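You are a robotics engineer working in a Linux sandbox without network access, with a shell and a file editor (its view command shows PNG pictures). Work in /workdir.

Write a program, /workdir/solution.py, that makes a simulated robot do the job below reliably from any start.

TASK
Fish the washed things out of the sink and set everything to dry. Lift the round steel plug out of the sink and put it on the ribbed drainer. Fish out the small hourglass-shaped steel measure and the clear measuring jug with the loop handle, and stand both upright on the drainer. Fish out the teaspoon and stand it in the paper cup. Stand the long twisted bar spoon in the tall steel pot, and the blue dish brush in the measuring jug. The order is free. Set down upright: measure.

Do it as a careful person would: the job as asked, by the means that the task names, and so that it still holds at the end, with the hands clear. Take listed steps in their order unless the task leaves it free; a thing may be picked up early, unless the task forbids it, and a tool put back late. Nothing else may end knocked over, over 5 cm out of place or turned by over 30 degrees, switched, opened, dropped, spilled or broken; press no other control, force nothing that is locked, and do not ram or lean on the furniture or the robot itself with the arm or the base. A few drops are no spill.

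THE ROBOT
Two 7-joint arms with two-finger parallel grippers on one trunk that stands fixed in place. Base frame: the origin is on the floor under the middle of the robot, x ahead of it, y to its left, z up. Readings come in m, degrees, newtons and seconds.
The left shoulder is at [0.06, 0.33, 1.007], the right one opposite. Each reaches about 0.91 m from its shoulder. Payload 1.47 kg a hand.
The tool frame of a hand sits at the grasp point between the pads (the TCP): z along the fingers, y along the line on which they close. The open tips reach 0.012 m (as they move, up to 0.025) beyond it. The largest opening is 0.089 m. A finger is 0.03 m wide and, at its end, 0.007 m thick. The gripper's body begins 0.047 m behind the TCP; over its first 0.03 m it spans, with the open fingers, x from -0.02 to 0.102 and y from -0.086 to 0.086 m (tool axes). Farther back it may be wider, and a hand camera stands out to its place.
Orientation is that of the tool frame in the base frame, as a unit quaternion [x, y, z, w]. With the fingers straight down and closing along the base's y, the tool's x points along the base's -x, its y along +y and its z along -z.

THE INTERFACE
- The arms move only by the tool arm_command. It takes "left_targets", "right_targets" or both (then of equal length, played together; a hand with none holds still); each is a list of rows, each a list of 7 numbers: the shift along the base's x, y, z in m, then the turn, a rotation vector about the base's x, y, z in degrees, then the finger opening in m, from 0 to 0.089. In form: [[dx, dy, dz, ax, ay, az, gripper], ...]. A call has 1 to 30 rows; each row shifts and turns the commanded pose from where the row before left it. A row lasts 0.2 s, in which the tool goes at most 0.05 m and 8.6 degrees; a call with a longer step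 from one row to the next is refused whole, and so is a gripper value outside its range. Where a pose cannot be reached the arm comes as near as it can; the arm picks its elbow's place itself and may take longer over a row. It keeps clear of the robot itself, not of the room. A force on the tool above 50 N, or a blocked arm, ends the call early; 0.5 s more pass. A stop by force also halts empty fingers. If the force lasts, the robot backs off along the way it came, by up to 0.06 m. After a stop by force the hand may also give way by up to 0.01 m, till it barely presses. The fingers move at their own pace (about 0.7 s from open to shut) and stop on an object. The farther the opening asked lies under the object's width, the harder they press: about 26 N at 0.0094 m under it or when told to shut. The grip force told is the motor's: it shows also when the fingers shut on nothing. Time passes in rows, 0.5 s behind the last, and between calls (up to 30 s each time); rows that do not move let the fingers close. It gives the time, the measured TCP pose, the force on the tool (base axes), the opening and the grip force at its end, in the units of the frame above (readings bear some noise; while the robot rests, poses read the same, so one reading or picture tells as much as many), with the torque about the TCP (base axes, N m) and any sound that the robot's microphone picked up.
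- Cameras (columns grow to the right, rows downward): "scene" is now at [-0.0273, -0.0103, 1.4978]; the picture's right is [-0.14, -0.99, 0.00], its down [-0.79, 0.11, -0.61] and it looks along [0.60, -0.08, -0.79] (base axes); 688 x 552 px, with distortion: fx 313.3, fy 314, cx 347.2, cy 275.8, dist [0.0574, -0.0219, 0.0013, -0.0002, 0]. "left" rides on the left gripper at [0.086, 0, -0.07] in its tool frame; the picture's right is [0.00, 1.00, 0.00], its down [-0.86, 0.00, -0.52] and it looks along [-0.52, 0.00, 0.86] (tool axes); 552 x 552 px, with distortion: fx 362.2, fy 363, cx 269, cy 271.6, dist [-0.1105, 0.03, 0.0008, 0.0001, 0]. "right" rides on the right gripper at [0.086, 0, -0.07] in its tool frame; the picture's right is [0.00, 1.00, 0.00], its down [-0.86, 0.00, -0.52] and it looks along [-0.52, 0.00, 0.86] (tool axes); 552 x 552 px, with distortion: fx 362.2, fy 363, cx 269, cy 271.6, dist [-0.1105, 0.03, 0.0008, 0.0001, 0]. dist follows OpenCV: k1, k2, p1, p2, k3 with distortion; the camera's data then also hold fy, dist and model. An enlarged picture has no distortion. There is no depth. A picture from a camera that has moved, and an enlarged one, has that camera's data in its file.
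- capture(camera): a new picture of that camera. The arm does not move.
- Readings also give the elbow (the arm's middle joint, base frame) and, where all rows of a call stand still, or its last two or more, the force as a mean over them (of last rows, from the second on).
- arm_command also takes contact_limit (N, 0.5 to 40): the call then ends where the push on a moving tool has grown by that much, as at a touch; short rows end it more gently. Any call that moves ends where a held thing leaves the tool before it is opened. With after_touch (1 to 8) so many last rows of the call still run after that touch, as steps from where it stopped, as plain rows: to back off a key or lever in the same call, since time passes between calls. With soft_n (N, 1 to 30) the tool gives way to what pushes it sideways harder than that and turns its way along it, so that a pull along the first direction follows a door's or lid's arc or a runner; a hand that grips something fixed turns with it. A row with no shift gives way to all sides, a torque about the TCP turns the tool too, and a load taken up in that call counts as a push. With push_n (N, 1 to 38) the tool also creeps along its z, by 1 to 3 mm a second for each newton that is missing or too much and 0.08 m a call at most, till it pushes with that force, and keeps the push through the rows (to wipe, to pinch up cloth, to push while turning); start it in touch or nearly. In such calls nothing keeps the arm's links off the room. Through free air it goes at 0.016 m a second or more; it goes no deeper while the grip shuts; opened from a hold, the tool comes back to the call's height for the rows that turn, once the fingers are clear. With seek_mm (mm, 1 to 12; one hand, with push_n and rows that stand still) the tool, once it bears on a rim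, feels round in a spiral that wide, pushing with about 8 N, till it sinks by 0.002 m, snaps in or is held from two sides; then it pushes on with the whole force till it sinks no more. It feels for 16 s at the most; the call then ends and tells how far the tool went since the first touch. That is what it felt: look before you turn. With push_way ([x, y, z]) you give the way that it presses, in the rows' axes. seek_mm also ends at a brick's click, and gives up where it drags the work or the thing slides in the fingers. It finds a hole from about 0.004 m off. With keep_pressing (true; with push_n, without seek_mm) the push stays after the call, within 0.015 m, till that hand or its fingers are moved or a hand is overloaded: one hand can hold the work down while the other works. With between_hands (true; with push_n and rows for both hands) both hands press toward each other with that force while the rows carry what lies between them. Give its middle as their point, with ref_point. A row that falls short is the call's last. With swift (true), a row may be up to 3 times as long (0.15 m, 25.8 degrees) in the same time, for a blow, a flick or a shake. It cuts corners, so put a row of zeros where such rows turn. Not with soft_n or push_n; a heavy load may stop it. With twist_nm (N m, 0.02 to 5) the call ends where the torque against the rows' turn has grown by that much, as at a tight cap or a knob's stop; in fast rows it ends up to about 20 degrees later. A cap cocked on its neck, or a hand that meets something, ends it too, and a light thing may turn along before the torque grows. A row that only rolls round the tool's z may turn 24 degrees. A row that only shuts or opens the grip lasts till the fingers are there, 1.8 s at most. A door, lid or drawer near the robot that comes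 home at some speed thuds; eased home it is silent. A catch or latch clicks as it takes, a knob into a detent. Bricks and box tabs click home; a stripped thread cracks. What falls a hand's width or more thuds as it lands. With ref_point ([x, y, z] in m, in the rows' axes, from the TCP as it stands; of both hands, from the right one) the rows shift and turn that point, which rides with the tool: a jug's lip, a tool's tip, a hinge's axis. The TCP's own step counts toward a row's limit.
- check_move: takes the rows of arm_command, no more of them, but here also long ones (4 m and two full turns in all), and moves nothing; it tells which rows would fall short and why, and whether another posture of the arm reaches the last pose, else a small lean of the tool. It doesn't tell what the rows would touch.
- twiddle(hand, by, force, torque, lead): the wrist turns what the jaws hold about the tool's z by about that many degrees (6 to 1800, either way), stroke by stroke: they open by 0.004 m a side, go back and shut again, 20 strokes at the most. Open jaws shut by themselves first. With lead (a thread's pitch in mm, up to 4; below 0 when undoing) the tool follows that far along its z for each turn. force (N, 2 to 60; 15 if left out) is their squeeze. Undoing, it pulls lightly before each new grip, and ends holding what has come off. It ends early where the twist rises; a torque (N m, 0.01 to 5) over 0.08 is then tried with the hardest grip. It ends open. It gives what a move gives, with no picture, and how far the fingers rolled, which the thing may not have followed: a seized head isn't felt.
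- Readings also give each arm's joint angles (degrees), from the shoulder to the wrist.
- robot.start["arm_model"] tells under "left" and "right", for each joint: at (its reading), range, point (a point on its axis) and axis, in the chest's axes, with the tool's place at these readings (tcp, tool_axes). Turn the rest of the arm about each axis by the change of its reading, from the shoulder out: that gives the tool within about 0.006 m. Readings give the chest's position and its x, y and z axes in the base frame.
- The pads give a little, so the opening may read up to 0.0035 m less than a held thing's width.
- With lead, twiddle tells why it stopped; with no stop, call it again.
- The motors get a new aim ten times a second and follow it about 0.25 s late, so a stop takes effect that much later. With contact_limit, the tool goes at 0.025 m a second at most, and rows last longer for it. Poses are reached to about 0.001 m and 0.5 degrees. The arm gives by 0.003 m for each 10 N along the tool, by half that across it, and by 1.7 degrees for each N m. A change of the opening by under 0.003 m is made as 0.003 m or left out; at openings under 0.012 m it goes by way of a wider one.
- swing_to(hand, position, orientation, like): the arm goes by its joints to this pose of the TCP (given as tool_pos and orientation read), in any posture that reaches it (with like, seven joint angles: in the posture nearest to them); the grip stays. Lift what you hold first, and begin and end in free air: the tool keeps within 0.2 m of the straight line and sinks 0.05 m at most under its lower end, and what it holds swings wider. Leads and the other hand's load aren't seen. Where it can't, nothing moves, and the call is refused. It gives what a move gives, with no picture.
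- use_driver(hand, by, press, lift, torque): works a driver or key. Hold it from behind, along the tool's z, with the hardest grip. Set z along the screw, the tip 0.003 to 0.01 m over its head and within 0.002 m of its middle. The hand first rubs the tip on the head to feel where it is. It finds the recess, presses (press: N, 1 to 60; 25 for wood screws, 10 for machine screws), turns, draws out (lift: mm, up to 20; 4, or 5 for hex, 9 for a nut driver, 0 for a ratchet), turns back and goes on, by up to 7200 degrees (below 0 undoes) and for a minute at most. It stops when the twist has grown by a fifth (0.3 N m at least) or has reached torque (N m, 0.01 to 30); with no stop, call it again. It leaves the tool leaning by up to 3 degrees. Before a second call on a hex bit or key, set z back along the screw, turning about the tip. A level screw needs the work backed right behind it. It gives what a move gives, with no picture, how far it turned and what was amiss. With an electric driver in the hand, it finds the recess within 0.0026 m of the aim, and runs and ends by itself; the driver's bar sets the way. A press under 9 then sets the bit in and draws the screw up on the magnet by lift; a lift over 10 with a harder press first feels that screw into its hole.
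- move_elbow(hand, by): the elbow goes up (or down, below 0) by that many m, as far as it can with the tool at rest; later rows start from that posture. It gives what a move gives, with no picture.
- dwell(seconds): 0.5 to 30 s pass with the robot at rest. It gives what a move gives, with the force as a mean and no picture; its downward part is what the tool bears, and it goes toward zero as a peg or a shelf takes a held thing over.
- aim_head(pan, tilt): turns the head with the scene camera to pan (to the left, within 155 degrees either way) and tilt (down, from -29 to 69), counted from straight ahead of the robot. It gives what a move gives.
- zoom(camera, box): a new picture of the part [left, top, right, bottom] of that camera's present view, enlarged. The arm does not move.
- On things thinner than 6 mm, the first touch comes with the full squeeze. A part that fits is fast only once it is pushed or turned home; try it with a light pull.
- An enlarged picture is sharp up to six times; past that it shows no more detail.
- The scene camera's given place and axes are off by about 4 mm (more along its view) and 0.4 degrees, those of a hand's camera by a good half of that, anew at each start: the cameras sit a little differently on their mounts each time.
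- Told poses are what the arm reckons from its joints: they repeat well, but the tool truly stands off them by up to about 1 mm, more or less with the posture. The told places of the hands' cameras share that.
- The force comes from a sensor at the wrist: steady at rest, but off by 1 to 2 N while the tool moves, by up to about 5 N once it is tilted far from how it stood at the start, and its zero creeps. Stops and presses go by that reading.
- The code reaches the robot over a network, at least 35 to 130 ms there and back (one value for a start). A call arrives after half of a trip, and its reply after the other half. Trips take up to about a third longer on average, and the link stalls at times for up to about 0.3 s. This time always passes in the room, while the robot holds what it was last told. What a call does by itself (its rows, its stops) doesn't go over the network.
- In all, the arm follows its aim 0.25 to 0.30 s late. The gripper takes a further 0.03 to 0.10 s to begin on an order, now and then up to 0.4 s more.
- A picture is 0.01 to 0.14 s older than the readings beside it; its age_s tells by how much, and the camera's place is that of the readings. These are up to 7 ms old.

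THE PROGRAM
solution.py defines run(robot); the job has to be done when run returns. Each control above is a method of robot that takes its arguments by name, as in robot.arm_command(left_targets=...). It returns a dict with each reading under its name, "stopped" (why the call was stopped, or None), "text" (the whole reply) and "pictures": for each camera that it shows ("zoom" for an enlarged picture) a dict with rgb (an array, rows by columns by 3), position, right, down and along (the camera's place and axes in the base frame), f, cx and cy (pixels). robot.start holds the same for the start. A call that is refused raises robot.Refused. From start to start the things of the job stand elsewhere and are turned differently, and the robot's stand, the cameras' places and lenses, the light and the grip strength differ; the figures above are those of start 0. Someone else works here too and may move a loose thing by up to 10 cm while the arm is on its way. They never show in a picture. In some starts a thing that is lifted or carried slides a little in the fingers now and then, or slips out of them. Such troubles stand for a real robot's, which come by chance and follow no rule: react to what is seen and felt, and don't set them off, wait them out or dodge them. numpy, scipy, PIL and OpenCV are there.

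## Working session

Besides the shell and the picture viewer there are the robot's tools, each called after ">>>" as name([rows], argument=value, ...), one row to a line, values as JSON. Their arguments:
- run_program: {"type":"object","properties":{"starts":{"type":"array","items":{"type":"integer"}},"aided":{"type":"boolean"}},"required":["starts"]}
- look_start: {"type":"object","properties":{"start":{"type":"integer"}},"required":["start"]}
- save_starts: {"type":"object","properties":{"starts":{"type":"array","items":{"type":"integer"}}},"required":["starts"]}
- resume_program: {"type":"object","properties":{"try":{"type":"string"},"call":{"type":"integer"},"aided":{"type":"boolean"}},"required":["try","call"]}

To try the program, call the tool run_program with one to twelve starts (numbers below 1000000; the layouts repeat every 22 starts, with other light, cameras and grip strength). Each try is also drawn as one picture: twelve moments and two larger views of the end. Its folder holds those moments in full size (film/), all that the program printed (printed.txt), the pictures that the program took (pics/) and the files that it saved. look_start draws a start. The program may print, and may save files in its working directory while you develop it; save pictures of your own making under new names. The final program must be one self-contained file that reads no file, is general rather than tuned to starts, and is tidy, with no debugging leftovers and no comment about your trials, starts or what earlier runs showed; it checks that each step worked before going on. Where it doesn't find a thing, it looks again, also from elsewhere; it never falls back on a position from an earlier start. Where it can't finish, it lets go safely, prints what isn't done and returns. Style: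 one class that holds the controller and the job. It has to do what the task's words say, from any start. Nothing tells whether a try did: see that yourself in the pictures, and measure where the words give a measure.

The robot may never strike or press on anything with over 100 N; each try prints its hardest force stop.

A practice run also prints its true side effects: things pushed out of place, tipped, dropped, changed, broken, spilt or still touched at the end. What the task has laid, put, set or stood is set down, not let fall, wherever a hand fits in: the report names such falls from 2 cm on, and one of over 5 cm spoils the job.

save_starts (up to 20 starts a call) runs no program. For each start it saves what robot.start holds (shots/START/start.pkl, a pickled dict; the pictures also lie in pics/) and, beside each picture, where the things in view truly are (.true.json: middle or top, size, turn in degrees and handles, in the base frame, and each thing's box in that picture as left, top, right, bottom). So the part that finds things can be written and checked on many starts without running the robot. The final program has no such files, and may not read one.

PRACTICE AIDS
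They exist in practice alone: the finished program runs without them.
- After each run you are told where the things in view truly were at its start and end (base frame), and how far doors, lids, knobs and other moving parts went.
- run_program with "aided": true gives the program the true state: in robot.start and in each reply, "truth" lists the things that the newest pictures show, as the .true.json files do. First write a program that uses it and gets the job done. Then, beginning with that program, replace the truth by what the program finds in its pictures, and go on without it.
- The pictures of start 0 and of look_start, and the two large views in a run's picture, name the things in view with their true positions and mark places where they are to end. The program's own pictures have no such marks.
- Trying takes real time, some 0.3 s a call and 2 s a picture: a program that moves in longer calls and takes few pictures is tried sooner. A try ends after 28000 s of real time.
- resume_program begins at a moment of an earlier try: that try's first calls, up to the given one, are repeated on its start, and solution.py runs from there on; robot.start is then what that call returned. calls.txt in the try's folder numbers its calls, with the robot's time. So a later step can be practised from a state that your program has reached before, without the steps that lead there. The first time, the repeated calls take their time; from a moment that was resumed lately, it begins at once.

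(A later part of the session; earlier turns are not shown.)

>>> run_program(starts=[137,138,139,140,141,142,143,144,145,146,147,148], aided=false)

```text
start 137: the program ran to its end; ended at 499 s after 313 calls; force stops 0; side effects: none; picture: runs/031_start137/film.png
truly, at the start (base frame, m): plug middle [0.617, -0.257, 0.63], turned 19.0 degrees; steel sink drainer top [0.631, 0.27, 0.895], turned -90.0 degrees; spirit measure middle [0.717, -0.139, 0.661], turned -149.0 degrees; bar spoon middle [0.41, 0.2, 0.899], turned 90.0 degrees; spoon pot top [0.723, 0.106, 0.899], turned 119.0 degrees; teaspoon middle [0.619, -0.094, 0.624], turned -109.0 degrees; paper cup top [0.538, 0.264, 0.9], turned -119.0 degrees; measuring jug middle [0.764, -0.28, 0.689], turned 95.0 degrees; dish brush middle [0.77, 0.372, 0.915], turned -29.0 degrees; jug top [0.765, -0.295, 0.621], turned 95.0 degrees; paper cup middle [0.538, 0.264, 0.951], turned -119.0 degrees
truly, at the end (base frame, m): plug middle [0.457, 0.121, 0.908], turned -131.0 degrees; steel sink drainer top [0.631, 0.27, 0.895], turned -90.0 degrees; spirit measure middle [0.556, 0.12, 0.939], turned -120.0 degrees; bar spoon middle [0.753, 0.087, 1.025], turned 150.0 degrees; spoon pot top [0.723, 0.106, 0.899], turned 119.0 degrees; teaspoon middle [0.538, 0.276, 0.963], turned -140.0 degrees; paper cup top [0.536, 0.263, 0.9], turned -120.0 degrees; measuring jug middle [0.477, 0.39, 0.967], turned -133.0 degrees; dish brush middle [0.472, 0.432, 1.017], turned -60.0 degrees; jug top [0.487, 0.401, 0.899], turned -133.0 degrees
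truly, parts that move: steel sink hot tap head turns from 0 (shut) to 85 (open) degrees: 0 at the start, 0 to 0 on the way, 0 at the end
setback: the right arm stopped: stopped (right hand): the held thing left the tool; the commanded pose is now the measured one
setback: the right arm stopped: stopped (right hand): the held thing left the tool; the commanded pose is now the measured one
everything is set to dry

start 138: the program ran to its end; ended at 335 s after 218 calls; force stops 0; side effects: none; picture: runs/031_start138/film.png
truly, at the start (base frame, m): plug middle [0.486, -0.153, 0.63], turned 90.0 degrees; steel sink drainer top [0.481, 0.37, 0.895], turned -90.0 degrees; spirit measure middle [0.521, 0.053, 0.661], turned -129.0 degrees; bar spoon middle [0.26, 0.3, 0.899], turned 90.0 degrees; spoon pot top [0.526, 0.313, 0.899], turned -101.0 degrees; teaspoon middle [0.492, -0.084, 0.624], turned -176.0 degrees; paper cup top [0.351, 0.46, 0.9], turned -140.0 degrees; measuring jug middle [0.37, -0.307, 0.689], turned -18.0 degrees; dish brush middle [0.576, 0.496, 0.915], turned -36.0 degrees; jug top [0.356, -0.302, 0.621], turned -18.0 degrees; paper cup middle [0.351, 0.46, 0.951], turned -140.0 degrees; steel pot middle [0.526, 0.313, 0.96], turned -101.0 degrees; steel sink hot tap head middle [0.746, -0.063, 1.073], turned to 0.0 degrees (shut 0.0, open 85.0); steel sink cold tap head middle [0.746, -0.243, 1.073], turned to 0.0 degrees (shut 0.0, open 85.0)
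truly, at the end (base frame, m): plug middle [0.656, 0.521, 0.908], turned -153.0 degrees; steel sink drainer top [0.481, 0.37, 0.895], turned -90.0 degrees; spirit measure middle [0.656, 0.221, 0.939], turned 52.0 degrees; bar spoon middle [0.49, 0.315, 1.027], turned -6.0 degrees; teaspoon middle [0.359, 0.45, 0.963], turned 121.0 degrees; paper cup top [0.351, 0.46, 0.9], turned -140.0 degrees; measuring jug middle [0.394, 0.237, 0.967], turned -28.0 degrees; dish brush middle [0.363, 0.216, 1.016], turned 59.0 degrees; jug top [0.381, 0.244, 0.899], turned -28.0 degrees; paper cup middle [0.351, 0.46, 0.951], turned -140.0 degrees
truly, parts that move: steel sink hot tap head turns from 0 (shut) to 85 (open) degrees: 0 at the start, 0 to 0 on the way, 0 at the end; steel sink cold tap head turns from 0 (shut) to 85 (open) degrees: 0 at the start, 0 to 0 on the way, 0 at the end
everything is set to dry

start 139: the program ran to its end; ended at 360 s after 233 calls; force stops 0; side effects: none; picture: runs/031_start139/film.png
truly, at the start (base frame, m): plug middle [0.528, -0.191, 0.63], turned -124.0 degrees; steel sink drainer top [0.531, 0.32, 0.895], turned -90.0 degrees; spirit measure middle [0.381, 0.023, 0.661], turned 73.0 degrees; bar spoon middle [0.31, 0.25, 0.899], turned 90.0 degrees; teaspoon middle [0.331, -0.222, 0.624], turned -128.0 degrees; paper cup top [0.572, 0.196, 0.9], turned -27.0 degrees; measuring jug middle [0.627, -0.349, 0.689], turned -159.0 degrees; dish brush middle [0.599, 0.452, 0.915], turned 100.0 degrees; jug top [0.641, -0.344, 0.621], turned -159.0 degrees; steel pot middle [0.41, 0.197, 0.96], turned 149.0 degrees; paper cup middle [0.572, 0.196, 0.951], turned -27.0 degrees; steel sink hot tap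 head middle [0.796, -0.113, 1.073], turned to 0.0 degrees (shut 0.0, open 85.0)
truly, at the end (base frame, m): plug middle [0.457, 0.448, 0.908], turned 3.0 degrees; steel sink drainer top [0.531, 0.32, 0.895], turned -90.0 degrees; spirit measure middle [0.579, 0.37, 0.939], turned -137.0 degrees; bar spoon middle [0.38, 0.218, 1.026], turned -34.0 degrees; teaspoon middle [0.58, 0.208, 0.963], turned -118.0 degrees; paper cup top [0.572, 0.196, 0.9], turned -27.0 degrees; measuring jug middle [0.399, 0.357, 0.967], turned 127.0 degrees; dish brush middle [0.393, 0.376, 1.017], turned -58.0 degrees; jug top [0.408, 0.345, 0.899], turned 127.0 degrees
truly, parts that move: steel sink hot tap head turns from 0 (shut) to 85 (open) degrees: 0 at the start, 0 to 0 on the way, 0 at the end; steel sink cold tap head turns from 0 (shut) to 85 (open) degrees: 0 at the start, 0 to 0 on the way, 0 at the end
setback: not where expected: jug
everything is set to dry

start 140: the program ran to its end; ended at 387 s after 263 calls; force stops 0; side effects: none; picture: runs/031_start140/film.png
truly, at the start (base frame, m): plug middle [0.654, -0.199, 0.63], turned 20.0 degrees; steel sink drainer top [0.631, 0.32, 0.895], turned -90.0 degrees; spirit measure middle [0.61, -0.062, 0.661], turned -67.0 degrees; bar spoon middle [0.517, 0.141, 0.899], turned 7.0 degrees; spoon pot top [0.746, 0.125, 0.899], turned -69.0 degrees; teaspoon middle [0.487, -0.2, 0.624], turned 40.0 degrees; paper cup top [0.603, 0.315, 0.9], turned 157.0 degrees; measuring jug middle [0.485, -0.367, 0.689], turned -167.0 degrees; dish brush middle [0.45, 0.359, 0.915], turned -98.0 degrees; jug top [0.499, -0.364, 0.621], turned -167.0 degrees; paper cup middle [0.603, 0.315, 0.951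], turned 157.0 degrees
truly, at the end (base frame, m): plug middle [0.481, 0.447, 0.908], turned -10.0 degrees; steel sink drainer top [0.631, 0.32, 0.895], turned -90.0 degrees; spirit measure middle [0.606, 0.495, 0.939], turned 113.0 degrees; bar spoon middle [0.717, 0.147, 1.027], turned -31.0 degrees; spoon pot top [0.746, 0.125, 0.899], turned -69.0 degrees; teaspoon middle [0.603, 0.329, 0.963], turned -89.0 degrees; paper cup top [0.603, 0.315, 0.9], turned 157.0 degrees; measuring jug middle [0.786, 0.433, 0.967], turned -74.0 degrees; dish brush middle [0.806, 0.461, 1.014], turned -150.0 degrees; jug top [0.782, 0.447, 0.899], turned -74.0 degrees
truly, parts that move: steel sink hot tap head turns from 0 (shut) to 85 (open) degrees: 0 at the start, 0 to 0 on the way, 0 at the end; steel sink cold tap head turns from 0 (shut) to 85 (open) degrees: 0 at the start, 0 to 0 on the way, 0 at the end; spray bottle trigger turns from 0 (shut) to 20 (open) degrees: -0 at the start, -0 to -0 on the way, -0 at the end
setback: not where expected: bar spoon
setback: not where expected: bar spoon
everything is set to dry

start 141: the program ran to its end; ended at 329 s after 196 calls; force stops 0; side effects: none; picture: runs/031_start141/film.png
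truly, at the start (base frame, m): plug middle [0.498, -0.456, 0.63], turned -11.0 degrees; steel sink drainer top [0.481, 0.07, 0.895], turned -90.0 degrees; spirit measure middle [0.656, -0.398, 0.661], turned -139.0 degrees; bar spoon middle [0.315, -0.075, 0.9], turned -46.0 degrees; teaspoon middle [0.327, -0.27, 0.624], turned 171.0 degrees; paper cup top [0.524, 0.031, 0.9], turned -153.0 degrees; measuring jug middle [0.423, -0.633, 0.689], turned -160.0 degrees; dish brush middle [0.393, 0.178, 0.915], turned 88.0 degrees; jug top [0.437, -0.628, 0.621], turned -160.0 degrees; steel pot middle [0.5, -0.121, 0.96], turned -162.0 degrees; paper cup middle [0.524, 0.031, 0.951], turned -153.0 degrees
truly, at the end (base frame, m): plug middle [0.305, 0.22, 0.908], turned 50.0 degrees; steel sink drainer top [0.481, 0.07, 0.895], turned -90.0 degrees; spirit measure middle [0.657, -0.079, 0.939], turned -49.0 degrees; bar spoon middle [0.482, -0.09, 1.025], turned -61.0 degrees; spoon pot top [0.5, -0.121, 0.899], turned -162.0 degrees; teaspoon middle [0.534, 0.038, 0.962], turned -151.0 degrees; measuring jug middle [0.597, 0.194, 0.967], turned -8.0 degrees; dish brush middle [0.6, 0.225, 1.017], turned -121.0 degrees; jug top [0.583, 0.196, 0.899], turned -8.0 degrees
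truly, parts that move: steel sink hot tap head turns from 0 (shut) to 85 (open) degrees: 0 at the start, 0 to 0 on the way, 0 at the end; steel sink cold tap head turns from 0 (shut) to 85 (open) degrees: 0 at the start, 0 to 0 on the way, 0 at the end; spray bottle trigger turns from 0 (shut) to 20 (open) degrees: -0 at the start, -0 to -0 on the way, -0 at the end
everything is set to dry

start 142: the program ran to its end; ended at 617 s after 368 calls; force stops 0; side effects: none; picture: runs/031_start142/film.png
truly, at the start (base frame, m): plug middle [0.657, -0.19, 0.63], turned 126.0 degrees; steel sink drainer top [0.631, 0.32, 0.895], turned -90.0 degrees; spirit measure middle [0.775, -0.024, 0.661], turned 0.0 degrees; bar spoon middle [0.477, 0.172, 0.9], turned 148.0 degrees; spoon pot top [0.683, 0.215, 0.899], turned 166.0 degrees; teaspoon middle [0.508, -0.062, 0.624], turned -45.0 degrees; paper cup top [0.528, 0.521, 0.9], turned 165.0 degrees; measuring jug middle [0.486, -0.268, 0.689], turned 96.0 degrees; dish brush middle [0.736, 0.467, 0.915], turned -5.0 degrees; jug top [0.488, -0.283, 0.621], turned 96.0 degrees; steel pot middle [0.683, 0.215, 0.96], turned 166.0 degrees; paper cup middle [0.528, 0.521, 0.951], turned 165.0 degrees
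truly, at the end (base frame, m): plug middle [0.781, 0.397, 0.908], turned 155.0 degrees; steel sink drainer top [0.631, 0.32, 0.895], turned -90.0 degrees; spirit measure middle [0.459, 0.169, 0.939], turned 59.0 degrees; bar spoon middle [0.713, 0.234, 1.025], turned -149.0 degrees; spoon pot top [0.683, 0.215, 0.899], turned 166.0 degrees; teaspoon middle [0.523, 0.532, 0.962], turned -60.0 degrees; paper cup top [0.528, 0.521, 0.9], turned 165.0 degrees; measuring jug middle [0.497, 0.332, 0.967], turned 126.0 degrees; dish brush middle [0.526, 0.284, 1.007], turned 127.0 degrees; jug top [0.506, 0.321, 0.899], turned 126.0 degrees
truly, parts that move: steel sink cold tap head turns from 0 (shut) to 85 (open) degrees: 0 at the start, 0 to 0 on the way, 0 at the end
setback: not where expected: brush
setback: the left arm fell short
setback: the left arm fell short
setback: the left arm fell short
everything is set to dry

start 143: the program ran to its end; ended at 424 s after 262 calls; force stops 0; side effects: none; picture: runs/031_start143/film.png
truly, at the start (base frame, m): plug middle [0.68, -0.146, 0.63], turned 64.0 degrees; steel sink drainer top [0.681, 0.37, 0.895], turned -90.0 degrees; spirit measure middle [0.625, 0.04, 0.661], turned -146.0 degrees; bar spoon middle [0.46, 0.3, 0.899], turned 90.0 degrees; spoon pot top [0.634, 0.182, 0.899], turned 1.0 degrees; teaspoon middle [0.563, -0.185, 0.624], turned 86.0 degrees; paper cup top [0.533, 0.247, 0.9], turned -90.0 degrees; measuring jug middle [0.673, -0.339, 0.689], turned -178.0 degrees; dish brush middle [0.726, 0.41, 0.915], turned -60.0 degrees; jug top [0.688, -0.338, 0.621], turned -178.0 degrees; paper cup middle [0.533, 0.247, 0.951], turned -90.0 degrees; steel pot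 middle [0.634, 0.182, 0.96], turned 1.0 degrees
truly, at the end (base frame, m): plug middle [0.529, 0.419, 0.908], turned -79.0 degrees; steel sink drainer top [0.681, 0.37, 0.895], turned -90.0 degrees; spirit measure middle [0.532, 0.546, 0.939], turned 30.0 degrees; bar spoon middle [0.598, 0.183, 1.026], turned -1.0 degrees; teaspoon middle [0.552, 0.248, 0.965], turned 179.0 degrees; paper cup top [0.533, 0.247, 0.9], turned -90.0 degrees; measuring jug middle [0.621, 0.341, 0.967], turned 176.0 degrees; dish brush middle [0.678, 0.337, 1.016], turned -179.0 degrees; jug top [0.636, 0.34, 0.899], turned 176.0 degrees
truly, parts that move: steel sink hot tap head turns from 0 (shut) to 85 (open) degrees: 0 at the start, 0 to 0 on the way, 0 at the end; spray bottle trigger turns from 0 (shut) to 20 (open) degrees: -0 at the start, -0 to -0 on the way, -0 at the end
everything is set to dry

start 144: the program ran to its end; ended at 580 s after 365 calls; force stops 0; side effects: none; picture: runs/031_start144/film.png
truly, at the start (base frame, m): plug middle [0.586, -0.203, 0.63], turned 90.0 degrees; steel sink drainer top [0.581, 0.32, 0.895], turned -90.0 degrees; spirit measure middle [0.674, -0.131, 0.661], turned -120.0 degrees; bar spoon middle [0.456, 0.294, 0.899], turned 3.0 degrees; spoon pot top [0.694, 0.252, 0.899], turned 32.0 degrees; teaspoon middle [0.46, -0.305, 0.624], turned -95.0 degrees; paper cup top [0.56, 0.175, 0.9], turned 21.0 degrees; measuring jug middle [0.61, -0.354, 0.689], turned 116.0 degrees; dish brush middle [0.427, 0.445, 0.915], turned 133.0 degrees; jug top [0.616, -0.367, 0.621], turned 116.0 degrees; paper cup middle [0.56, 0.175, 0.951], turned 21.0 degrees; steel pot middle [0.694, 0.252, 0.96],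 turned 32.0 degrees
truly, at the end (base frame, m): plug middle [0.73, 0.444, 0.908], turned 144.0 degrees; steel sink drainer top [0.581, 0.32, 0.895], turned -90.0 degrees; spirit measure middle [0.78, 0.146, 0.939], turned 136.0 degrees; bar spoon middle [0.658, 0.253, 1.027], turned 0.0 degrees; spoon pot top [0.694, 0.252, 0.899], turned 32.0 degrees; teaspoon middle [0.567, 0.189, 0.964], turned -120.0 degrees; paper cup top [0.56, 0.175, 0.9], turned 21.0 degrees; measuring jug middle [0.421, 0.231, 0.967], turned 118.0 degrees; dish brush middle [0.458, 0.204, 1.008], turned 148.0 degrees; jug top [0.428, 0.218, 0.899], turned 118.0 degrees
truly, parts that move: steel sink hot tap head turns from 0 (shut) to 85 (open) degrees: 0 at the start, 0 to 0 on the way, 0 at the end; spray bottle trigger turns from 0 (shut) to 20 (open) degrees: -0 at the start, -0 to -0 on the way, -0 at the end
setback: the right arm stopped: stopped (right hand): the held thing left the tool; the commanded pose is now the measured one
setback: not where expected: brush
setback: not where expected: brush
everything is set to dry

start 145: the program ran to its end; ended at 452 s after 288 calls; force stops 0; side effects: none; picture: runs/031_start145/film.png
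truly, at the start (base frame, m): plug middle [0.486, -0.303, 0.63], turned 90.0 degrees; steel sink drainer top [0.481, 0.22, 0.895], turned -90.0 degrees; spirit measure middle [0.38, -0.201, 0.661], turned 6.0 degrees; bar spoon middle [0.297, 0.186, 0.899], turned 113.0 degrees; teaspoon middle [0.292, -0.393, 0.624], turned 66.0 degrees; paper cup top [0.497, 0.22, 0.9], turned 82.0 degrees; measuring jug middle [0.478, -0.461, 0.689], turned -66.0 degrees; dish brush middle [0.401, 0.386, 0.915], turned 5.0 degrees; jug top [0.472, -0.448, 0.621], turned -66.0 degrees; paper cup middle [0.497, 0.22, 0.951], turned 82.0 degrees; steel pot middle [0.506, 0.075, 0.96], turned 77.0 degrees; steel sink hot tap head middle [0.746, -0.213, 1.073], turned to 0.0 degrees (shut 0.0, open 85.0)
truly, at the end (base frame, m): plug middle [0.354, 0.245, 0.908], turned 147.0 degrees; steel sink drainer top [0.481, 0.22, 0.895], turned -90.0 degrees; spirit measure middle [0.683, 0.397, 0.939], turned 37.0 degrees; bar spoon middle [0.538, 0.059, 1.025], turned 147.0 degrees; teaspoon middle [0.503, 0.233, 0.963], turned -121.0 degrees; paper cup top [0.497, 0.22, 0.9], turned 83.0 degrees; measuring jug middle [0.635, 0.186, 0.967], turned 98.0 degrees; dish brush middle [0.653, 0.199, 1.016], turned -119.0 degrees; jug top [0.637, 0.171, 0.899], turned 98.0 degrees
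truly, parts that move: steel sink hot tap head turns from 0 (shut) to 85 (open) degrees: 0 at the start, 0 to 0 on the way, 0 at the end; steel sink cold tap head turns from 0 (shut) to 85 (open) degrees: 0 at the start, 0 to 0 on the way, 0 at the end; spray bottle trigger turns from 0 (shut) to 20 (open) degrees: -0 at the start, -0 to -0 on the way, -0 at the end
setback: not where expected: jug
setback: the right arm fell short
setback: the right arm fell short
setback: not where expected: teaspoon
everything is set to dry

start 146: the program ran to its end; ended at 367 s after 230 calls; force stops 0; side effects: none; picture: runs/031_start146/film.png
truly, at the start (base frame, m): plug middle [0.636, -0.203, 0.63], turned 90.0 degrees; spirit measure middle [0.722, -0.12, 0.661], turned 84.0 degrees; bar spoon middle [0.41, 0.25, 0.899], turned 90.0 degrees; spoon pot top [0.62, 0.12, 0.899], turned -62.0 degrees; teaspoon middle [0.697, -0.023, 0.624], turned -169.0 degrees; paper cup top [0.497, 0.328, 0.9], turned -145.0 degrees; measuring jug middle [0.536, -0.334, 0.689], turned 13.0 degrees; dish brush middle [0.7, 0.278, 0.915], turned 9.0 degrees; jug top [0.522, -0.338, 0.621], turned 13.0 degrees; paper cup middle [0.497, 0.328, 0.951], turned -145.0 degrees; steel pot middle [0.62, 0.12, 0.96], turned -62.0 degrees
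truly, at the end (base frame, m): plug middle [0.48, 0.17, 0.908], turned 150.0 degrees; steel sink drainer top [0.631, 0.32, 0.895], turned -90.0 degrees; spirit measure middle [0.833, 0.146, 0.939], turned 84.0 degrees; bar spoon middle [0.651, 0.102, 1.025], turned 149.0 degrees; spoon pot top [0.62, 0.12, 0.899], turned -62.0 degrees; teaspoon middle [0.504, 0.342, 0.964], turned -123.0 degrees; paper cup top [0.497, 0.328, 0.9], turned -145.0 degrees; measuring jug middle [0.663, 0.451, 0.967], turned 157.0 degrees; dish brush middle [0.643, 0.463, 1.012], turned -34.0 degrees; jug top [0.676, 0.445, 0.899], turned 157.0 degrees
truly, parts that move: steel sink hot tap head turns from 0 (shut) to 85 (open) degrees: 0 at the start, 0 to 0 on the way, 0 at the end
everything is set to dry

start 147: the program ran to its end; ended at 357 s after 237 calls; force stops 0; side effects: none; picture: runs/031_start147/film.png
truly, at the start (base frame, m): plug middle [0.627, -0.301, 0.63], turned -134.0 degrees; spirit measure middle [0.723, -0.33, 0.661], turned 70.0 degrees; bar spoon middle [0.414, 0.204, 0.899], turned -92.0 degrees; teaspoon middle [0.472, -0.214, 0.624], turned -137.0 degrees; measuring jug middle [0.7, -0.452, 0.689], turned 177.0 degrees; dish brush middle [0.689, 0.413, 0.915], turned -4.0 degrees; jug top [0.714, -0.453, 0.621], turned 177.0 degrees; paper cup middle [0.501, 0.231, 0.951], turned -95.0 degrees; steel pot middle [0.627, 0.228, 0.96], turned -50.0 degrees
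truly, at the end (base frame, m): plug middle [0.457, 0.12, 0.908], turned -53.0 degrees; spirit measure middle [0.482, 0.044, 0.939], turned 69.0 degrees; bar spoon middle [0.63, 0.264, 1.026], turned -94.0 degrees; teaspoon middle [0.512, 0.244, 0.964], turned -118.0 degrees; paper cup top [0.502, 0.232, 0.9], turned -97.0 degrees; measuring jug middle [0.619, 0.095, 0.967], turned -7.0 degrees; dish brush middle [0.635, 0.111, 1.017], turned -148.0 degrees; jug top [0.605, 0.097, 0.899], turned -7.0 degrees
truly, parts that move: steel sink hot tap head turns from 0 (shut) to 85 (open) degrees: 0 at the start, 0 to 0 on the way, 0 at the end; steel sink cold tap head turns from 0 (shut) to 85 (open) degrees: 0 at the start, 0 to 0 on the way, 0 at the end
setback: not where expected: jug
setback: the right arm fell short
everything is set to dry

start 148: the program ran to its end; ended at 559 s after 351 calls; force stops 0; side effects: none; picture: runs/031_start148/film.png
truly, at the start (base frame, m): plug middle [0.619, -0.283, 0.63], turned -105.0 degrees; steel sink drainer top [0.631, 0.22, 0.895], turned -90.0 degrees; spirit measure middle [0.617, -0.122, 0.661], turned 46.0 degrees; bar spoon middle [0.381, 0.195, 0.899], turned -88.0 degrees; spoon pot top [0.492, 0.135, 0.899], turned -152.0 degrees; teaspoon middle [0.499, -0.326, 0.624], turned -44.0 degrees; paper cup top [0.724, 0.167, 0.9], turned -10.0 degrees; measuring jug middle [0.755, -0.373, 0.689], turned 95.0 degrees; dish brush middle [0.591, 0.388, 0.915], turned 50.0 degrees; jug top [0.756, -0.388, 0.621], turned 95.0 degrees; steel pot middle [0.492, 0.135, 0.96], turned -152.0 degrees; paper cup middle [0.724, 0.167, 0.951], turned -10.0 degrees
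truly, at the end (base frame, m): plug middle [0.453, 0.27, 0.908], turned 74.0 degrees; steel sink drainer top [0.631, 0.22, 0.895], turned -90.0 degrees; spirit measure middle [0.63, 0.044, 0.939], turned 50.0 degrees; bar spoon middle [0.525, 0.12, 1.025], turned 150.0 degrees; teaspoon middle [0.733, 0.182, 0.964], turned -120.0 degrees; paper cup top [0.724, 0.167, 0.9], turned -10.0 degrees; measuring jug middle [0.681, 0.352, 0.967], turned -140.0 degrees; dish brush middle [0.726, 0.361, 1.017], turned -178.0 degrees; jug top [0.692, 0.362, 0.899], turned -140.0 degrees
truly, parts that move: steel sink hot tap head turns from 0 (shut) to 85 (open) degrees: 0 at the start, 0 to 0 on the way, 0 at the end
setback: the right arm fell short
setback: the right arm fell short
setback: not where expected: jug
setback: the left arm stopped: stopped in row 4 (left hand): the held thing left the tool; the commanded pose is now the measured one
setback: the left arm stopped: stopped in row 4 (left hand): the held thing left the tool; the commanded pose is now the measured one
everything is set to dry
```

```bash
cd /workdir; ls runs/031_start142 runs/031_start142/film | head -50; cat calls.py mont.py; grep -n -i "short\|reach" runs/031_start142/calls.txt | head -20; head -c 1500 runs/031_start142/calls.txt
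```

```text
runs/031_start142:
calls.txt
film
film.png
pics
printed.txt
solution.py

runs/031_start142/film:
00_0s.png
01_24s.png
02_60s.png
03_88s.png
04_118s.png
05_148s.png
06_195s.png
07_244s.png
08_304s.png
09_402s.png
10_517s.png
11_617s.png
import sys,glob,json,os,numpy as np
r=sys.argv[1]; a,b=(float(sys.argv[2]),float(sys.argv[3])) if len(sys.argv)>2 else (0,1e9)
P=sorted(glob.glob(r+'/pics/*_zoom.json'),key=lambda f:int(os.path.basename(f).split('_')[0])); k=0; out=[]
for l in open(r+'/calls.txt'):
    w=l.split(); t=float(w[1]); s=f"{w[0]}:{t:.0f}{ {'swing_to':'sw','arm_command':'ac','zoom':'Z'}.get(w[3],w[3]) }"
    if w[3]=='zoom':
        j=json.load(open(P[k])); s+=os.path.basename(P[k]).split('_')[0]+('(head)' if j['position'][2]>1.48 and abs(j['position'][0])<0.1 else str(np.round(j['position'],2).tolist()).replace(' ','')); k+=1
    if a<=t<=b: out.append(s)
print(' '.join(out))
import sys,cv2,numpy as np
def mont(files,out,cols,scale=1.0,labels=None):
    ims=[cv2.imread(f) if isinstance(f,str) else f for f in files]
    ims=[cv2.resize(i,None,fx=scale,fy=scale,interpolation=cv2.INTER_AREA if scale<1 else cv2.INTER_CUBIC) for i in ims]
    h=max(i.shape[0] for i in ims); w=max(i.shape[1] for i in ims)
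    rows=(len(ims)+cols-1)//cols
    M=np.zeros((rows*h,cols*w,3),np.uint8)
    for k,i in enumerate(ims):
        if i.ndim==2: i=cv2.cvtColor(i,cv2.COLOR_GRAY2BGR)
        i=i.copy()
        l=labels[k] if labels else (files[k][-28:] if isinstance(files[k],str) else str(k))
        cv2.putText(i,str(l),(3,14),cv2.FONT_HERSHEY_SIMPLEX,0.45,(0,255,255),1,cv2.LINE_AA)
        M[k//cols*h:k//cols*h+i.shape[0],k%cols*w:k%cols*w+i.shape[1]]=i
    cv2.imwrite(out,M)
if __name__=='__main__':
    mont(sys.argv[4:],sys.argv[1],int(sys.argv[2]),float(sys.argv[3]))
1 3.6 s swing_to
2 6.1 s swing_to
3 8.4 s swing_to
4 9.8 s aim_head
5 10.0 s zoom
6 10.3 s zoom
7 12.1 s swing_to
8 14.7 s swing_to
9 14.8 s zoom
10 18.5 s swing_to
11 18.6 s zoom
12 20.8 s swing_to
13 21.9 s swing_to
14 22.1 s zoom
15 23.8 s swing_to
16 23.9 s zoom
17 25.6 s swing_to
18 25.8 s zoom
19 40.8 s arm_command
20 43.3 s swing_to
21 45.0 s swing_to
22 45.1 s zoom
23 45.2 s zoom
24 48.5 s arm_command
25 48.6 s zoom
26 48.8 s zoom
27 52.2 s arm_command
28 53.7 s arm_command
29 55.2 s arm_command
30 56.7 s arm_command
31 59.5 s swing_to
32 60.8 s swing_to
33 62.0 s swing_to
34 62.2 s zoom
35 62.3 s zoom
36 64.2 s swing_to
37 64.4 s zoom
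38 64.6 s zoom
39 66.1 s arm_command
40 68.7 s arm_command
41 69.8 s arm_command
42 72.7 s arm_command
43 74.0 s arm_command
44 76.4 s arm_command
45 76.5 s zoom
46 76.7 s zoom
47 80.1 s arm_command
48 82.0 s swing_to
49 83.1 s swing_to
50 83.3 s zoom
51 83.4 s zoom
52 85.2 s arm_command
53 85.3 s zoom
54 85.6 s zoom
55 88.0 s arm_command
56 89.5 s arm_command
57 91.0 s arm_command
58 92.6 s arm_command
59 95.5 s swing_to
60 97.3 s swing_to
61 99.0 s swing_to
62 101.2 s swing_to
63 102.4 s swing_to
64 102.6 s zoom
65 102.7 s zoom
66 105.8 s arm_command
67 112.2 s arm_command
68 114.0 s arm_command
69 117.2 s arm_command
70 118.5 s arm_command
71 120.6 s arm_command
72 120.7 s zoom
73 120.9 s zoom
74 123.0 s dwell
75 123.9 s arm_command
76 126.0 s arm_command
77 127.9 s swing_to
78 129.7 s swing_to
79 130.7 s swing_to
80 130.9 s zoom
81 
```

View /workdir/runs/031_start142/film.png

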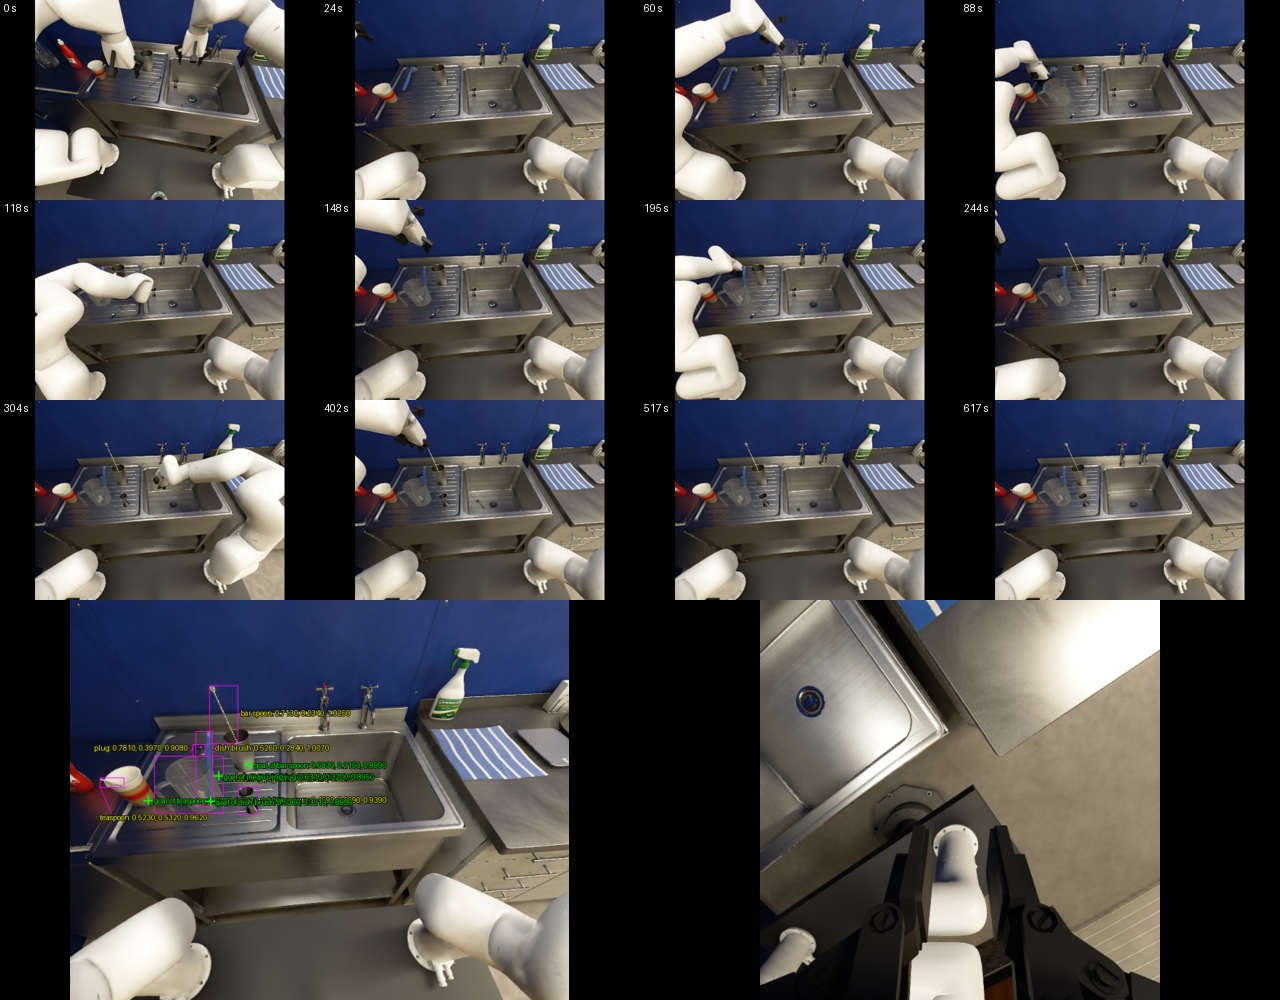

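```bash
cd /workdir && python calls.py runs/031_start142 240 620; echo; python calls.py runs/031_start147 60 260; echo; grep -c "fell short" runs/0{29,30}_*/printed.txt runs/0{29,30}_*/log.txt | grep -v ":0"
```

```text
144:240ac 145:241Z174[0.65,0.2,1.24] 146:241Z175(head) 147:244sw 148:247sw 149:249ac 150:251sw 151:253sw 152:254sw 153:255Z183[0.63,-0.11,0.76] 154:255Z184(head) 155:257ac 156:257Z186[0.66,-0.09,0.72] 157:257Z187(head) 158:259ac 159:261ac 160:262ac 161:264ac 162:267sw 163:269sw 164:271sw 165:271Z196[0.46,0.06,1.03] 166:271Z197(head) 167:273ac 168:276sw 169:277Z201[0.14,0.17,1.21] 170:280sw 171:281ac 172:285ac 173:286ac 174:288ac 175:290ac 176:292ac 177:292Z210[0.46,0.02,1.03] 178:292Z211(head) 179:300ac 180:302sw 181:304sw 182:305sw 183:305Z217[0.57,-0.12,0.8] 184:305Z218(head) 185:308ac 186:308Z220[0.57,-0.13,0.74] 187:308Z221(head) 188:310ac 189:313ac 190:314ac 191:316ac 192:318ac 193:323sw 194:325sw 195:325Z230[0.76,-0.03,0.77] 196:325Z231(head) 197:330sw 198:330Z233[0.74,-0.03,0.76] 199:330Z234(head) 200:331ac 201:334ac 202:335ac 203:338ac 204:339ac 205:342ac 206:342Z242[0.75,-0.02,0.78] 207:342Z243(head) 208:346sw 209:348sw 210:349sw 211:351sw 212:352ac 213:355sw 214:358sw 215:359sw 216:359Z252[0.62,-0.1,0.83] 217:360Z253(head) 218:361ac 219:361Z256[0.64,-0.08,0.78] 220:362Z257(head) 221:364ac 222:365dwell 223:369ac 224:372sw 225:373sw 226:374sw 227:374Z264(head) 228:376ac 229:378sw 230:380sw 231:380Z269[0.66,-0.05,1.09] 232:381sw 233:382Z271[0.66,-0.35,1.09] 234:384sw 235:386sw 236:386Z274(head) 237:387ac 238:389sw 239:389Z277[0.54,0.47,1.36] 240:391sw 241:391Z279[0.53,0.17,1.36] 242:402ac 243:405sw 244:407sw 245:408sw 246:408Z285[0.62,-0.1,0.83] 247:408Z286(head) 248:410ac 249:410Z288[0.64,-0.09,0.78] 250:410Z289(head) 251:413ac 252:414dwell 253:419ac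 254:422ac 255:425sw 256:427sw 257:429sw 258:429Z298(head) 259:432sw 260:433sw 261:433Z301[0.66,-0.05,1.09] 262:435sw 263:435Z303[0.65,-0.36,1.09] 264:438sw 265:439sw 266:439Z306(head) 267:441ac 268:443sw 269:444Z309[0.53,0.47,1.36] 270:445sw 271:446Z311[0.53,0.17,1.36] 272:459sw 273:461ac 274:464sw 275:466sw 276:468sw 277:468Z318[0.74,-0.03,0.83] 278:468Z319(head) 279:470ac 280:471Z321[0.75,-0.02,0.77] 281:471Z322(head) 282:473ac 283:475ac 284:480ac 285:482ac 286:484ac 287:486sw 288:489sw 289:489Z331(head) 290:491ac 291:492sw 292:494sw 293:494Z335[0.66,-0.05,1.09] 294:496sw 295:496Z337[0.66,-0.35,1.09] 296:498sw 297:499sw 298:499Z340(head) 299:502sw 300:502Z342[0.53,0.47,1.36] 301:504sw 302:504Z344[0.53,0.17,1.36] 303:517sw 304:518ac 305:521sw 306:523sw 307:523Z350[0.63,-0.03,0.8] 308:523Z351(head) 309:525ac 310:525Z353[0.63,-0.03,0.74] 311:525Z354(head) 312:527ac 313:530ac 314:531ac 315:533ac 316:534ac 317:539sw 318:541sw 319:541Z362[0.76,-0.01,0.77] 320:541Z363(head) 321:543ac 322:546ac 323:547ac 324:549ac 325:550ac 326:553ac 327:553Z371[0.76,-0.01,0.79] 328:553Z372(head) 329:556sw 330:559sw 331:560sw 332:562sw 333:564ac 334:566sw 335:568sw 336:569sw 337:570sw 338:570Z382[0.64,-0.07,0.83] 339:571Z383(head) 340:572ac 341:572Z385[0.66,-0.06,0.78] 342:573Z386(head) 343:575ac 344:577ac 345:579ac 346:580ac 347:582ac 348:584sw 349:586sw 350:588sw 351:591sw 352:591Z397[0.57,0.43,1.15] 353:591Z398(head) 354:593ac 355:598ac 356:600ac 357:603ac 358:604ac 359:607ac 360:607Z406[0.6,0.39,1.08] 361:607Z407(head) 362:610sw 363:610Z409(head) 364:612ac 365:613sw 366:614Z412[0.53,0.47,1.36] 367:617sw

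37:61sw 38:61Z046(head) 39:63sw 40:63Z048[0.54,0.37,1.36] 41:65sw 42:65Z050[0.54,0.07,1.36] 43:78sw 44:79ac 45:81sw 46:82sw 47:83sw 48:83Z058[0.74,-0.4,0.91] 49:83Z059(head) 50:85ac 51:85Z061[0.74,-0.4,0.85] 52:86Z062(head) 53:88ac 54:89ac 55:91ac 56:92ac 57:95sw 58:97sw 59:98sw 60:101sw 61:102sw 62:103sw 63:105sw 64:105Z079[0.5,0.07,1.16] 65:105Z080(head) 66:107sw 67:107Z083[0.63,0.37,1.25] 68:108sw 69:111ac 70:114ac 71:115ac 72:117ac 73:118ac 74:120ac 75:122dwell 76:123ac 77:125ac 78:129sw 79:130sw 80:132sw 81:134sw 82:134sw 83:136sw 84:136Z103[0.75,-0.29,0.88] 85:136Z104(head) 86:137ac 87:138Z107[0.75,-0.28,0.82] 88:138Z108(head) 89:140ac 90:141ac 91:143ac 92:144ac 93:147sw 94:148sw 95:150sw 96:152sw 97:152Z118[0.51,0.1,1.13] 98:152Z119(head) 99:154ac 100:157ac 101:158ac 102:160ac 103:161ac 104:164ac 105:164Z127[0.51,0.08,1.14] 106:164Z128(head) 107:166ac 108:168sw 109:170sw 110:171sw 111:171Z134[0.59,-0.11,0.78] 112:172Z135(head) 113:173ac 114:173Z137[0.58,-0.12,0.72] 115:173Z138(head) 116:175ac 117:178ac 118:179ac 119:180ac 120:182ac 121:184sw 122:185sw 123:187sw 124:187Z149[0.51,0.24,1.26] 125:187Z150(head) 126:190ac 127:196ac 128:198ac 129:200ac 130:201ac 131:203ac 132:204Z158[0.48,0.19,1.17] 133:204Z159(head) 134:207sw 135:209sw 136:211sw 137:213ac 138:215sw 139:216sw 140:216Z167[0.61,0.42,1.11] 141:216Z168(head) 142:218ac 143:218Z171[0.64,0.42,1.06] 144:218Z172(head) 145:220ac 146:222ac 147:223ac 148:225ac 149:227sw 150:229sw 151:230sw 152:230Z181[0.55,0.06,1.27] 153:230Z182(head) 154:232ac 155:234sw 156:235sw 157:236sw 158:237sw 159:237Z190[0.74,-0.21,1.39] 160:240sw 161:242ac 162:248ac 163:250ac 164:254ac 165:255ac 166:257ac 167:257Z200[0.52,0.04,1.17] 168:258Z201(head) 169:260ac
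```

```bash
cd /workdir && cat dev.py dev_common.py; cat un.py
```

```text
import traceback,sys
CEN={'jug':[0.015,0,0.0725],'measure':[0,0,0.044],'plug':[0,0,0.0135],'teaspoon':[0,0,0.007],'bar spoon':[0,0,0.0035],'brush':[0,0,0.0195],'cup':[0,0,0.056],'pot':[0,0,0.065]}
_follow=follow
def follow(views,name,believed,spread,random,pivot=None,wary=True):
    p,s=_follow(views,name,believed,spread,random,pivot,wary)
    DEV.log(f'      follow {name} {"held" if pivot is not None else ""} n{len(views)} s {s:.2f} shift {displacement(name,p,believed)*1000:.1f} err {DEV.err(name,p)} was {DEV.err(name,believed)}'); return p,s
class Dev(SinkJob):
    def setup(self):
        global DEV; DEV=self
        self.T={}; self.last={}; self.when={}; self.n=0; self.index=[]; self.t0=time.time(); self.busy=None; self.phase=''; self.f=open('log.txt','w'); self.seq=[]
        pickle.dump(self.robot.start,open('start.pkl','wb')); self.note(self.robot.start)
    def log(self,*a): print(f"{self.state['time_s']:6.1f}",*a,file=self.f,flush=True)
    def say(self,*a): self.log(*a); print(f"{self.state['time_s']:.0f}s",*a)
    def err(self,n,P):
        t=self.last.get(n)
        if not t: return '-'
        return f"{np.round((carry(P,np.array([CEN[n]]))[0]-t['centre'])*1000).astype(int)}{'' if self.when[n]>=self.n-2 else '(old)'} tilt {np.degrees(np.arccos(np.clip(P[2,2],-1,1))):.0f}/{t['tilt']:.0f}"
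    def note(self,r):
        N=truth_poses(r.get('truth'),{}); self.T.update(N)
        for k,t in N.items():
            if k.startswith('raw '):
                n=k[4:]; o=self.last.get(n); self.last[n]=t; self.when[n]=self.n
                if o and n not in (self.busy,self.held()) and (norm(np.subtract(o['centre'],t['centre']))>0.006 or abs(o['tilt']-t['tilt'])>12):
                    self.say('!! MOVED',n,'in',self.phase,o['centre'],o['yaw'],o['tilt'],'->',t['centre'],t['yaw'],t['tilt'])
        return N
    def call(self,control,**a):
        r=super().call(control,**a)
        if control=='zoom':
            N=self.note(r); p=r['pictures']['zoom']; cv2.imwrite(f'd{self.n:03d}.png',p['rgb'][...,::-1])
            self.index.append(dict(n=self.n,tag=self.phase,cam=a['camera'],zoom=True,pic={k:v for k,v in p.items() if k!='rgb'},state={k:v for k,v in self.state.items() if k not in('pictures','text','truth','arm_model')},T=dict(self.T),seen=[k[4:] for k in N if k.startswith('raw ')],things=dict(self.things),load=dict(self.load),opening=dict(self.opening),unsure=set(self.unsure),sink=self.sink,head=self.head,mounts=dict(self.mounts)))
            self.log(f'    pic {self.n} {a["camera"]}'); self.n+=1; pickle.dump(self.index,open('index.pkl','wb'))
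        elif r.get('stopped') or r.get('sound'): self.log('    stop',control,r.get('stopped'),r.get('sound'),[r[h+'_ft_force'] for h in HANDS])
        return r
    def locate(self,views,least):
        u=set(self.unsure); super().locate(views,least)
        for n in u: self.log('   locate',n,'MISSING' if n in self.unsure else self.err(n,self.things[n]),'settled' if self.settled(n) else '', self.last.get(n) if n in self.unsure else '')
        if not self.unsure and not self.held(): self.busy=None
    def sightings(self,name,views):
        f=super().sightings(name,views); self.log('      sight',name,views[0].level,len(views),'%.2f'%max([s for s,_ in f]+[0])); return f
    def standing(self,name,views):
        s,p=super().standing(name,views); self.log(f'      standing {name} n{len(views)} s {s:.2f} err {self.err(name,p)}'); return s,p
    def search(self): self.phase='search'; self.log('== search',self.unsure); self.seq.append('S'); super().search()
    def next_move(self,names):
        t=time.time(); m=super().next_move(names); self.log('== plan',m.name,m.aim,m.hand,round(m.cost,1),'%.0fs'%(time.time()-t),'real',round(time.time()-self.t0)); self.seq.append(f'{m.name[:3]}:{m.aim[0]}{(m.hand or "-")[0]}'); return m
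    def reach(self,move,opening):
        self.phase='reach '+move.name; self.busy=None; g=super().reach(move,opening); self.busy=move.name
        self.log('   reached',np.round((self.tool(move.hand)-self.things[move.name]@move.grip)[:3,3]*1000,1),'tool tilt %.0f'%np.degrees(np.arccos(-self.tool(move.hand)[2,2]))); return g
    def holds(self,hand,name): self.log('   width',name,self.width(hand),self.state[hand+'_grasp_force']); return super().holds(hand,name)
    def put(self,hand): self.phase='put '+self.held(); self.log('== put',self.held()); super().put(hand); self.busy=None
    def short_of(self,hand,goal):
        d=super().short_of(hand,goal)
        if sys._getframe(1).f_code.co_name!='glide' or d>0.003: self.log('   short',np.round((self.tool(hand)-goal)[:3,3]*1000,1),'w',self.width(hand))
        return d
    def swing(self,hand,goal):
        t=self.state['time_s']; super().swing(hand,goal); self.log(f"    swing {hand} {self.state['time_s']-t:.1f}s to",self.tool(hand)[:3,3].round(3))
    def inspect_load(self,hand,views):
        s=super().inspect_load(hand,views)
        if s>0.008: self.say('!! slid',self.held(),round(s*1000),self.err(self.held(),self.tool(hand)@self.load[hand][1]))
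        return s
    def attempt(self,action,*a):
        try: return action(*a)
        except (LookupError,ValueError): self.say('!! BUG',traceback.format_exc()[-500:]); return None
        except RuntimeError as e:
            self.say('!! setback',self.phase,':',str(e)[:150]); self.log('   tools',[self.tool(h)[:3,3].round(3) for h in HANDS],[self.width(h) for h in HANDS],self.state.get('sound')); return None
def run(robot):
    np.set_printoptions(precision=3,suppress=True,linewidth=200)
    j=Dev(robot); j.setup()
    try: j.run()
    except Exception: j.say(traceback.format_exc()[-900:])
    j.say(' '.join(j.seq),'real',round(time.time()-j.t0))

import pickle, time
NAMES={'plug':'plug','spirit measure':'measure','measuring jug':'jug','paper cup':'cup','steel pot':'pot','teaspoon':'teaspoon','bar spoon':'bar spoon','dish brush':'brush'}
def truth_poses(truth,out):
    for t in truth or []:
        if t['name']=='steel sink drainer': out['sink']=frame(np.eye(3),[t['top'][0],t['top'][1],0])
        if t['name']=='paper cup' and 'top' in t and 'cup' not in out: out['cup']=frame(np.eye(3),[*t['top'][:2],DRAINER])
        if t['name']=='spoon pot' and 'pot' not in out: out['pot']=frame(np.eye(3),[*t['top'][:2],DRAINER])
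        if t['name'] in NAMES and 'centre' in t:
            n=NAMES[t['name']]; R=about(Z,np.array(t['yaw'])); p=np.array([*t['centre'][:2],t['foot_top_z'][0]])
            if n=='jug': p=p-0.015*R[:,0]
            if n=='brush' and abs(p[2]-DRAINER)<0.005: p[2]=DRAINER
            out[n]=frame(R,p); out['raw '+n]=t
    return out
def resumed(robot,s):
    st=pickle.load(open(f'/workdir/shots/{s}/start.pkl','rb'))
    robot.start={**st,**robot.start}
    np.set_printoptions(precision=4,suppress=True,linewidth=160)
    j=SinkJob(robot)
    for h in HANDS: j.opening[h]=min(OPEN,round(j.width(h),3))
    return j
# offline views from an unaided run's pictures
exec(open('/workdir/ds.py').read())
class Un:
    def __init__(s,run):
        s.run=run; n=int(run.split('start')[-1]); f=f'/workdir/shots/{n}/start.pkl'
        if not os.path.exists(f): f=glob.glob(f'/workdir/runs/*_start{n}/start.pkl')[0]
        s.j=SinkJob(Fake(pickle.load(open(f,'rb')))); s.nums=sorted(int(os.path.basename(f).split('_')[0]) for f in glob.glob(run+'/pics/*_zoom.json'))
    def view(s,n,level,hand=None,width=OPEN):
        j=s.j; c=json.load(open(f'{s.run}/pics/{n:03d}_zoom.json')); c['rgb']=cv2.imread(f'{s.run}/pics/{n:03d}_zoom.png')[...,::-1].copy()
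        j.state=dict(j.state)
        for h in HANDS: j.state[h+'_joint angles']=np.degrees(PARKED)
        if c['position'][2]>1.48 and abs(c['position'][0])<0.1: return j.as_view(c,'scene',level)
        T=frame(Rotation.from_matrix(np.transpose([c['right'],c['down'],c['along']])).as_matrix(),c['position'])@np.linalg.inv(frame(CAMERA_AXES,CAMERA_PLACE))
        hand=hand or ('right' if level==FLOOR else 'left')
        q,_=j.postures(hand,T[None])
        if len(q): j.state[hand+'_joint angles']=np.degrees(q[0])
        else: print('no posture',n)
        j.state[hand+'_grip_width']=width
        return j.as_view(c,hand,level)
    def begin(s):
        j=s.j; v=s.view(s.nums[0],DRAINER)
        poses=scan([v],'sink',frame(about(Z,np.arange(-6,7,1.5))),frame(place=(0.6,-0.05,0)),(0.55,0.95),0.006)
        poses,sc=fit([v],'sink',poses,level_freedom('sink',frame()),j.random,count=8); j.head,j.sink=v.told,poses[sc.argmax()]
        s.first={FLOOR:[s.view(n,FLOOR) for n in s.nums[1:4]],DRAINER:[s.view(n,DRAINER) for n in s.nums[4:7]]}
        j.calibrate(s.first[FLOOR]+s.first[DRAINER]); j.locate(s.first.values(),0.62); return j
```

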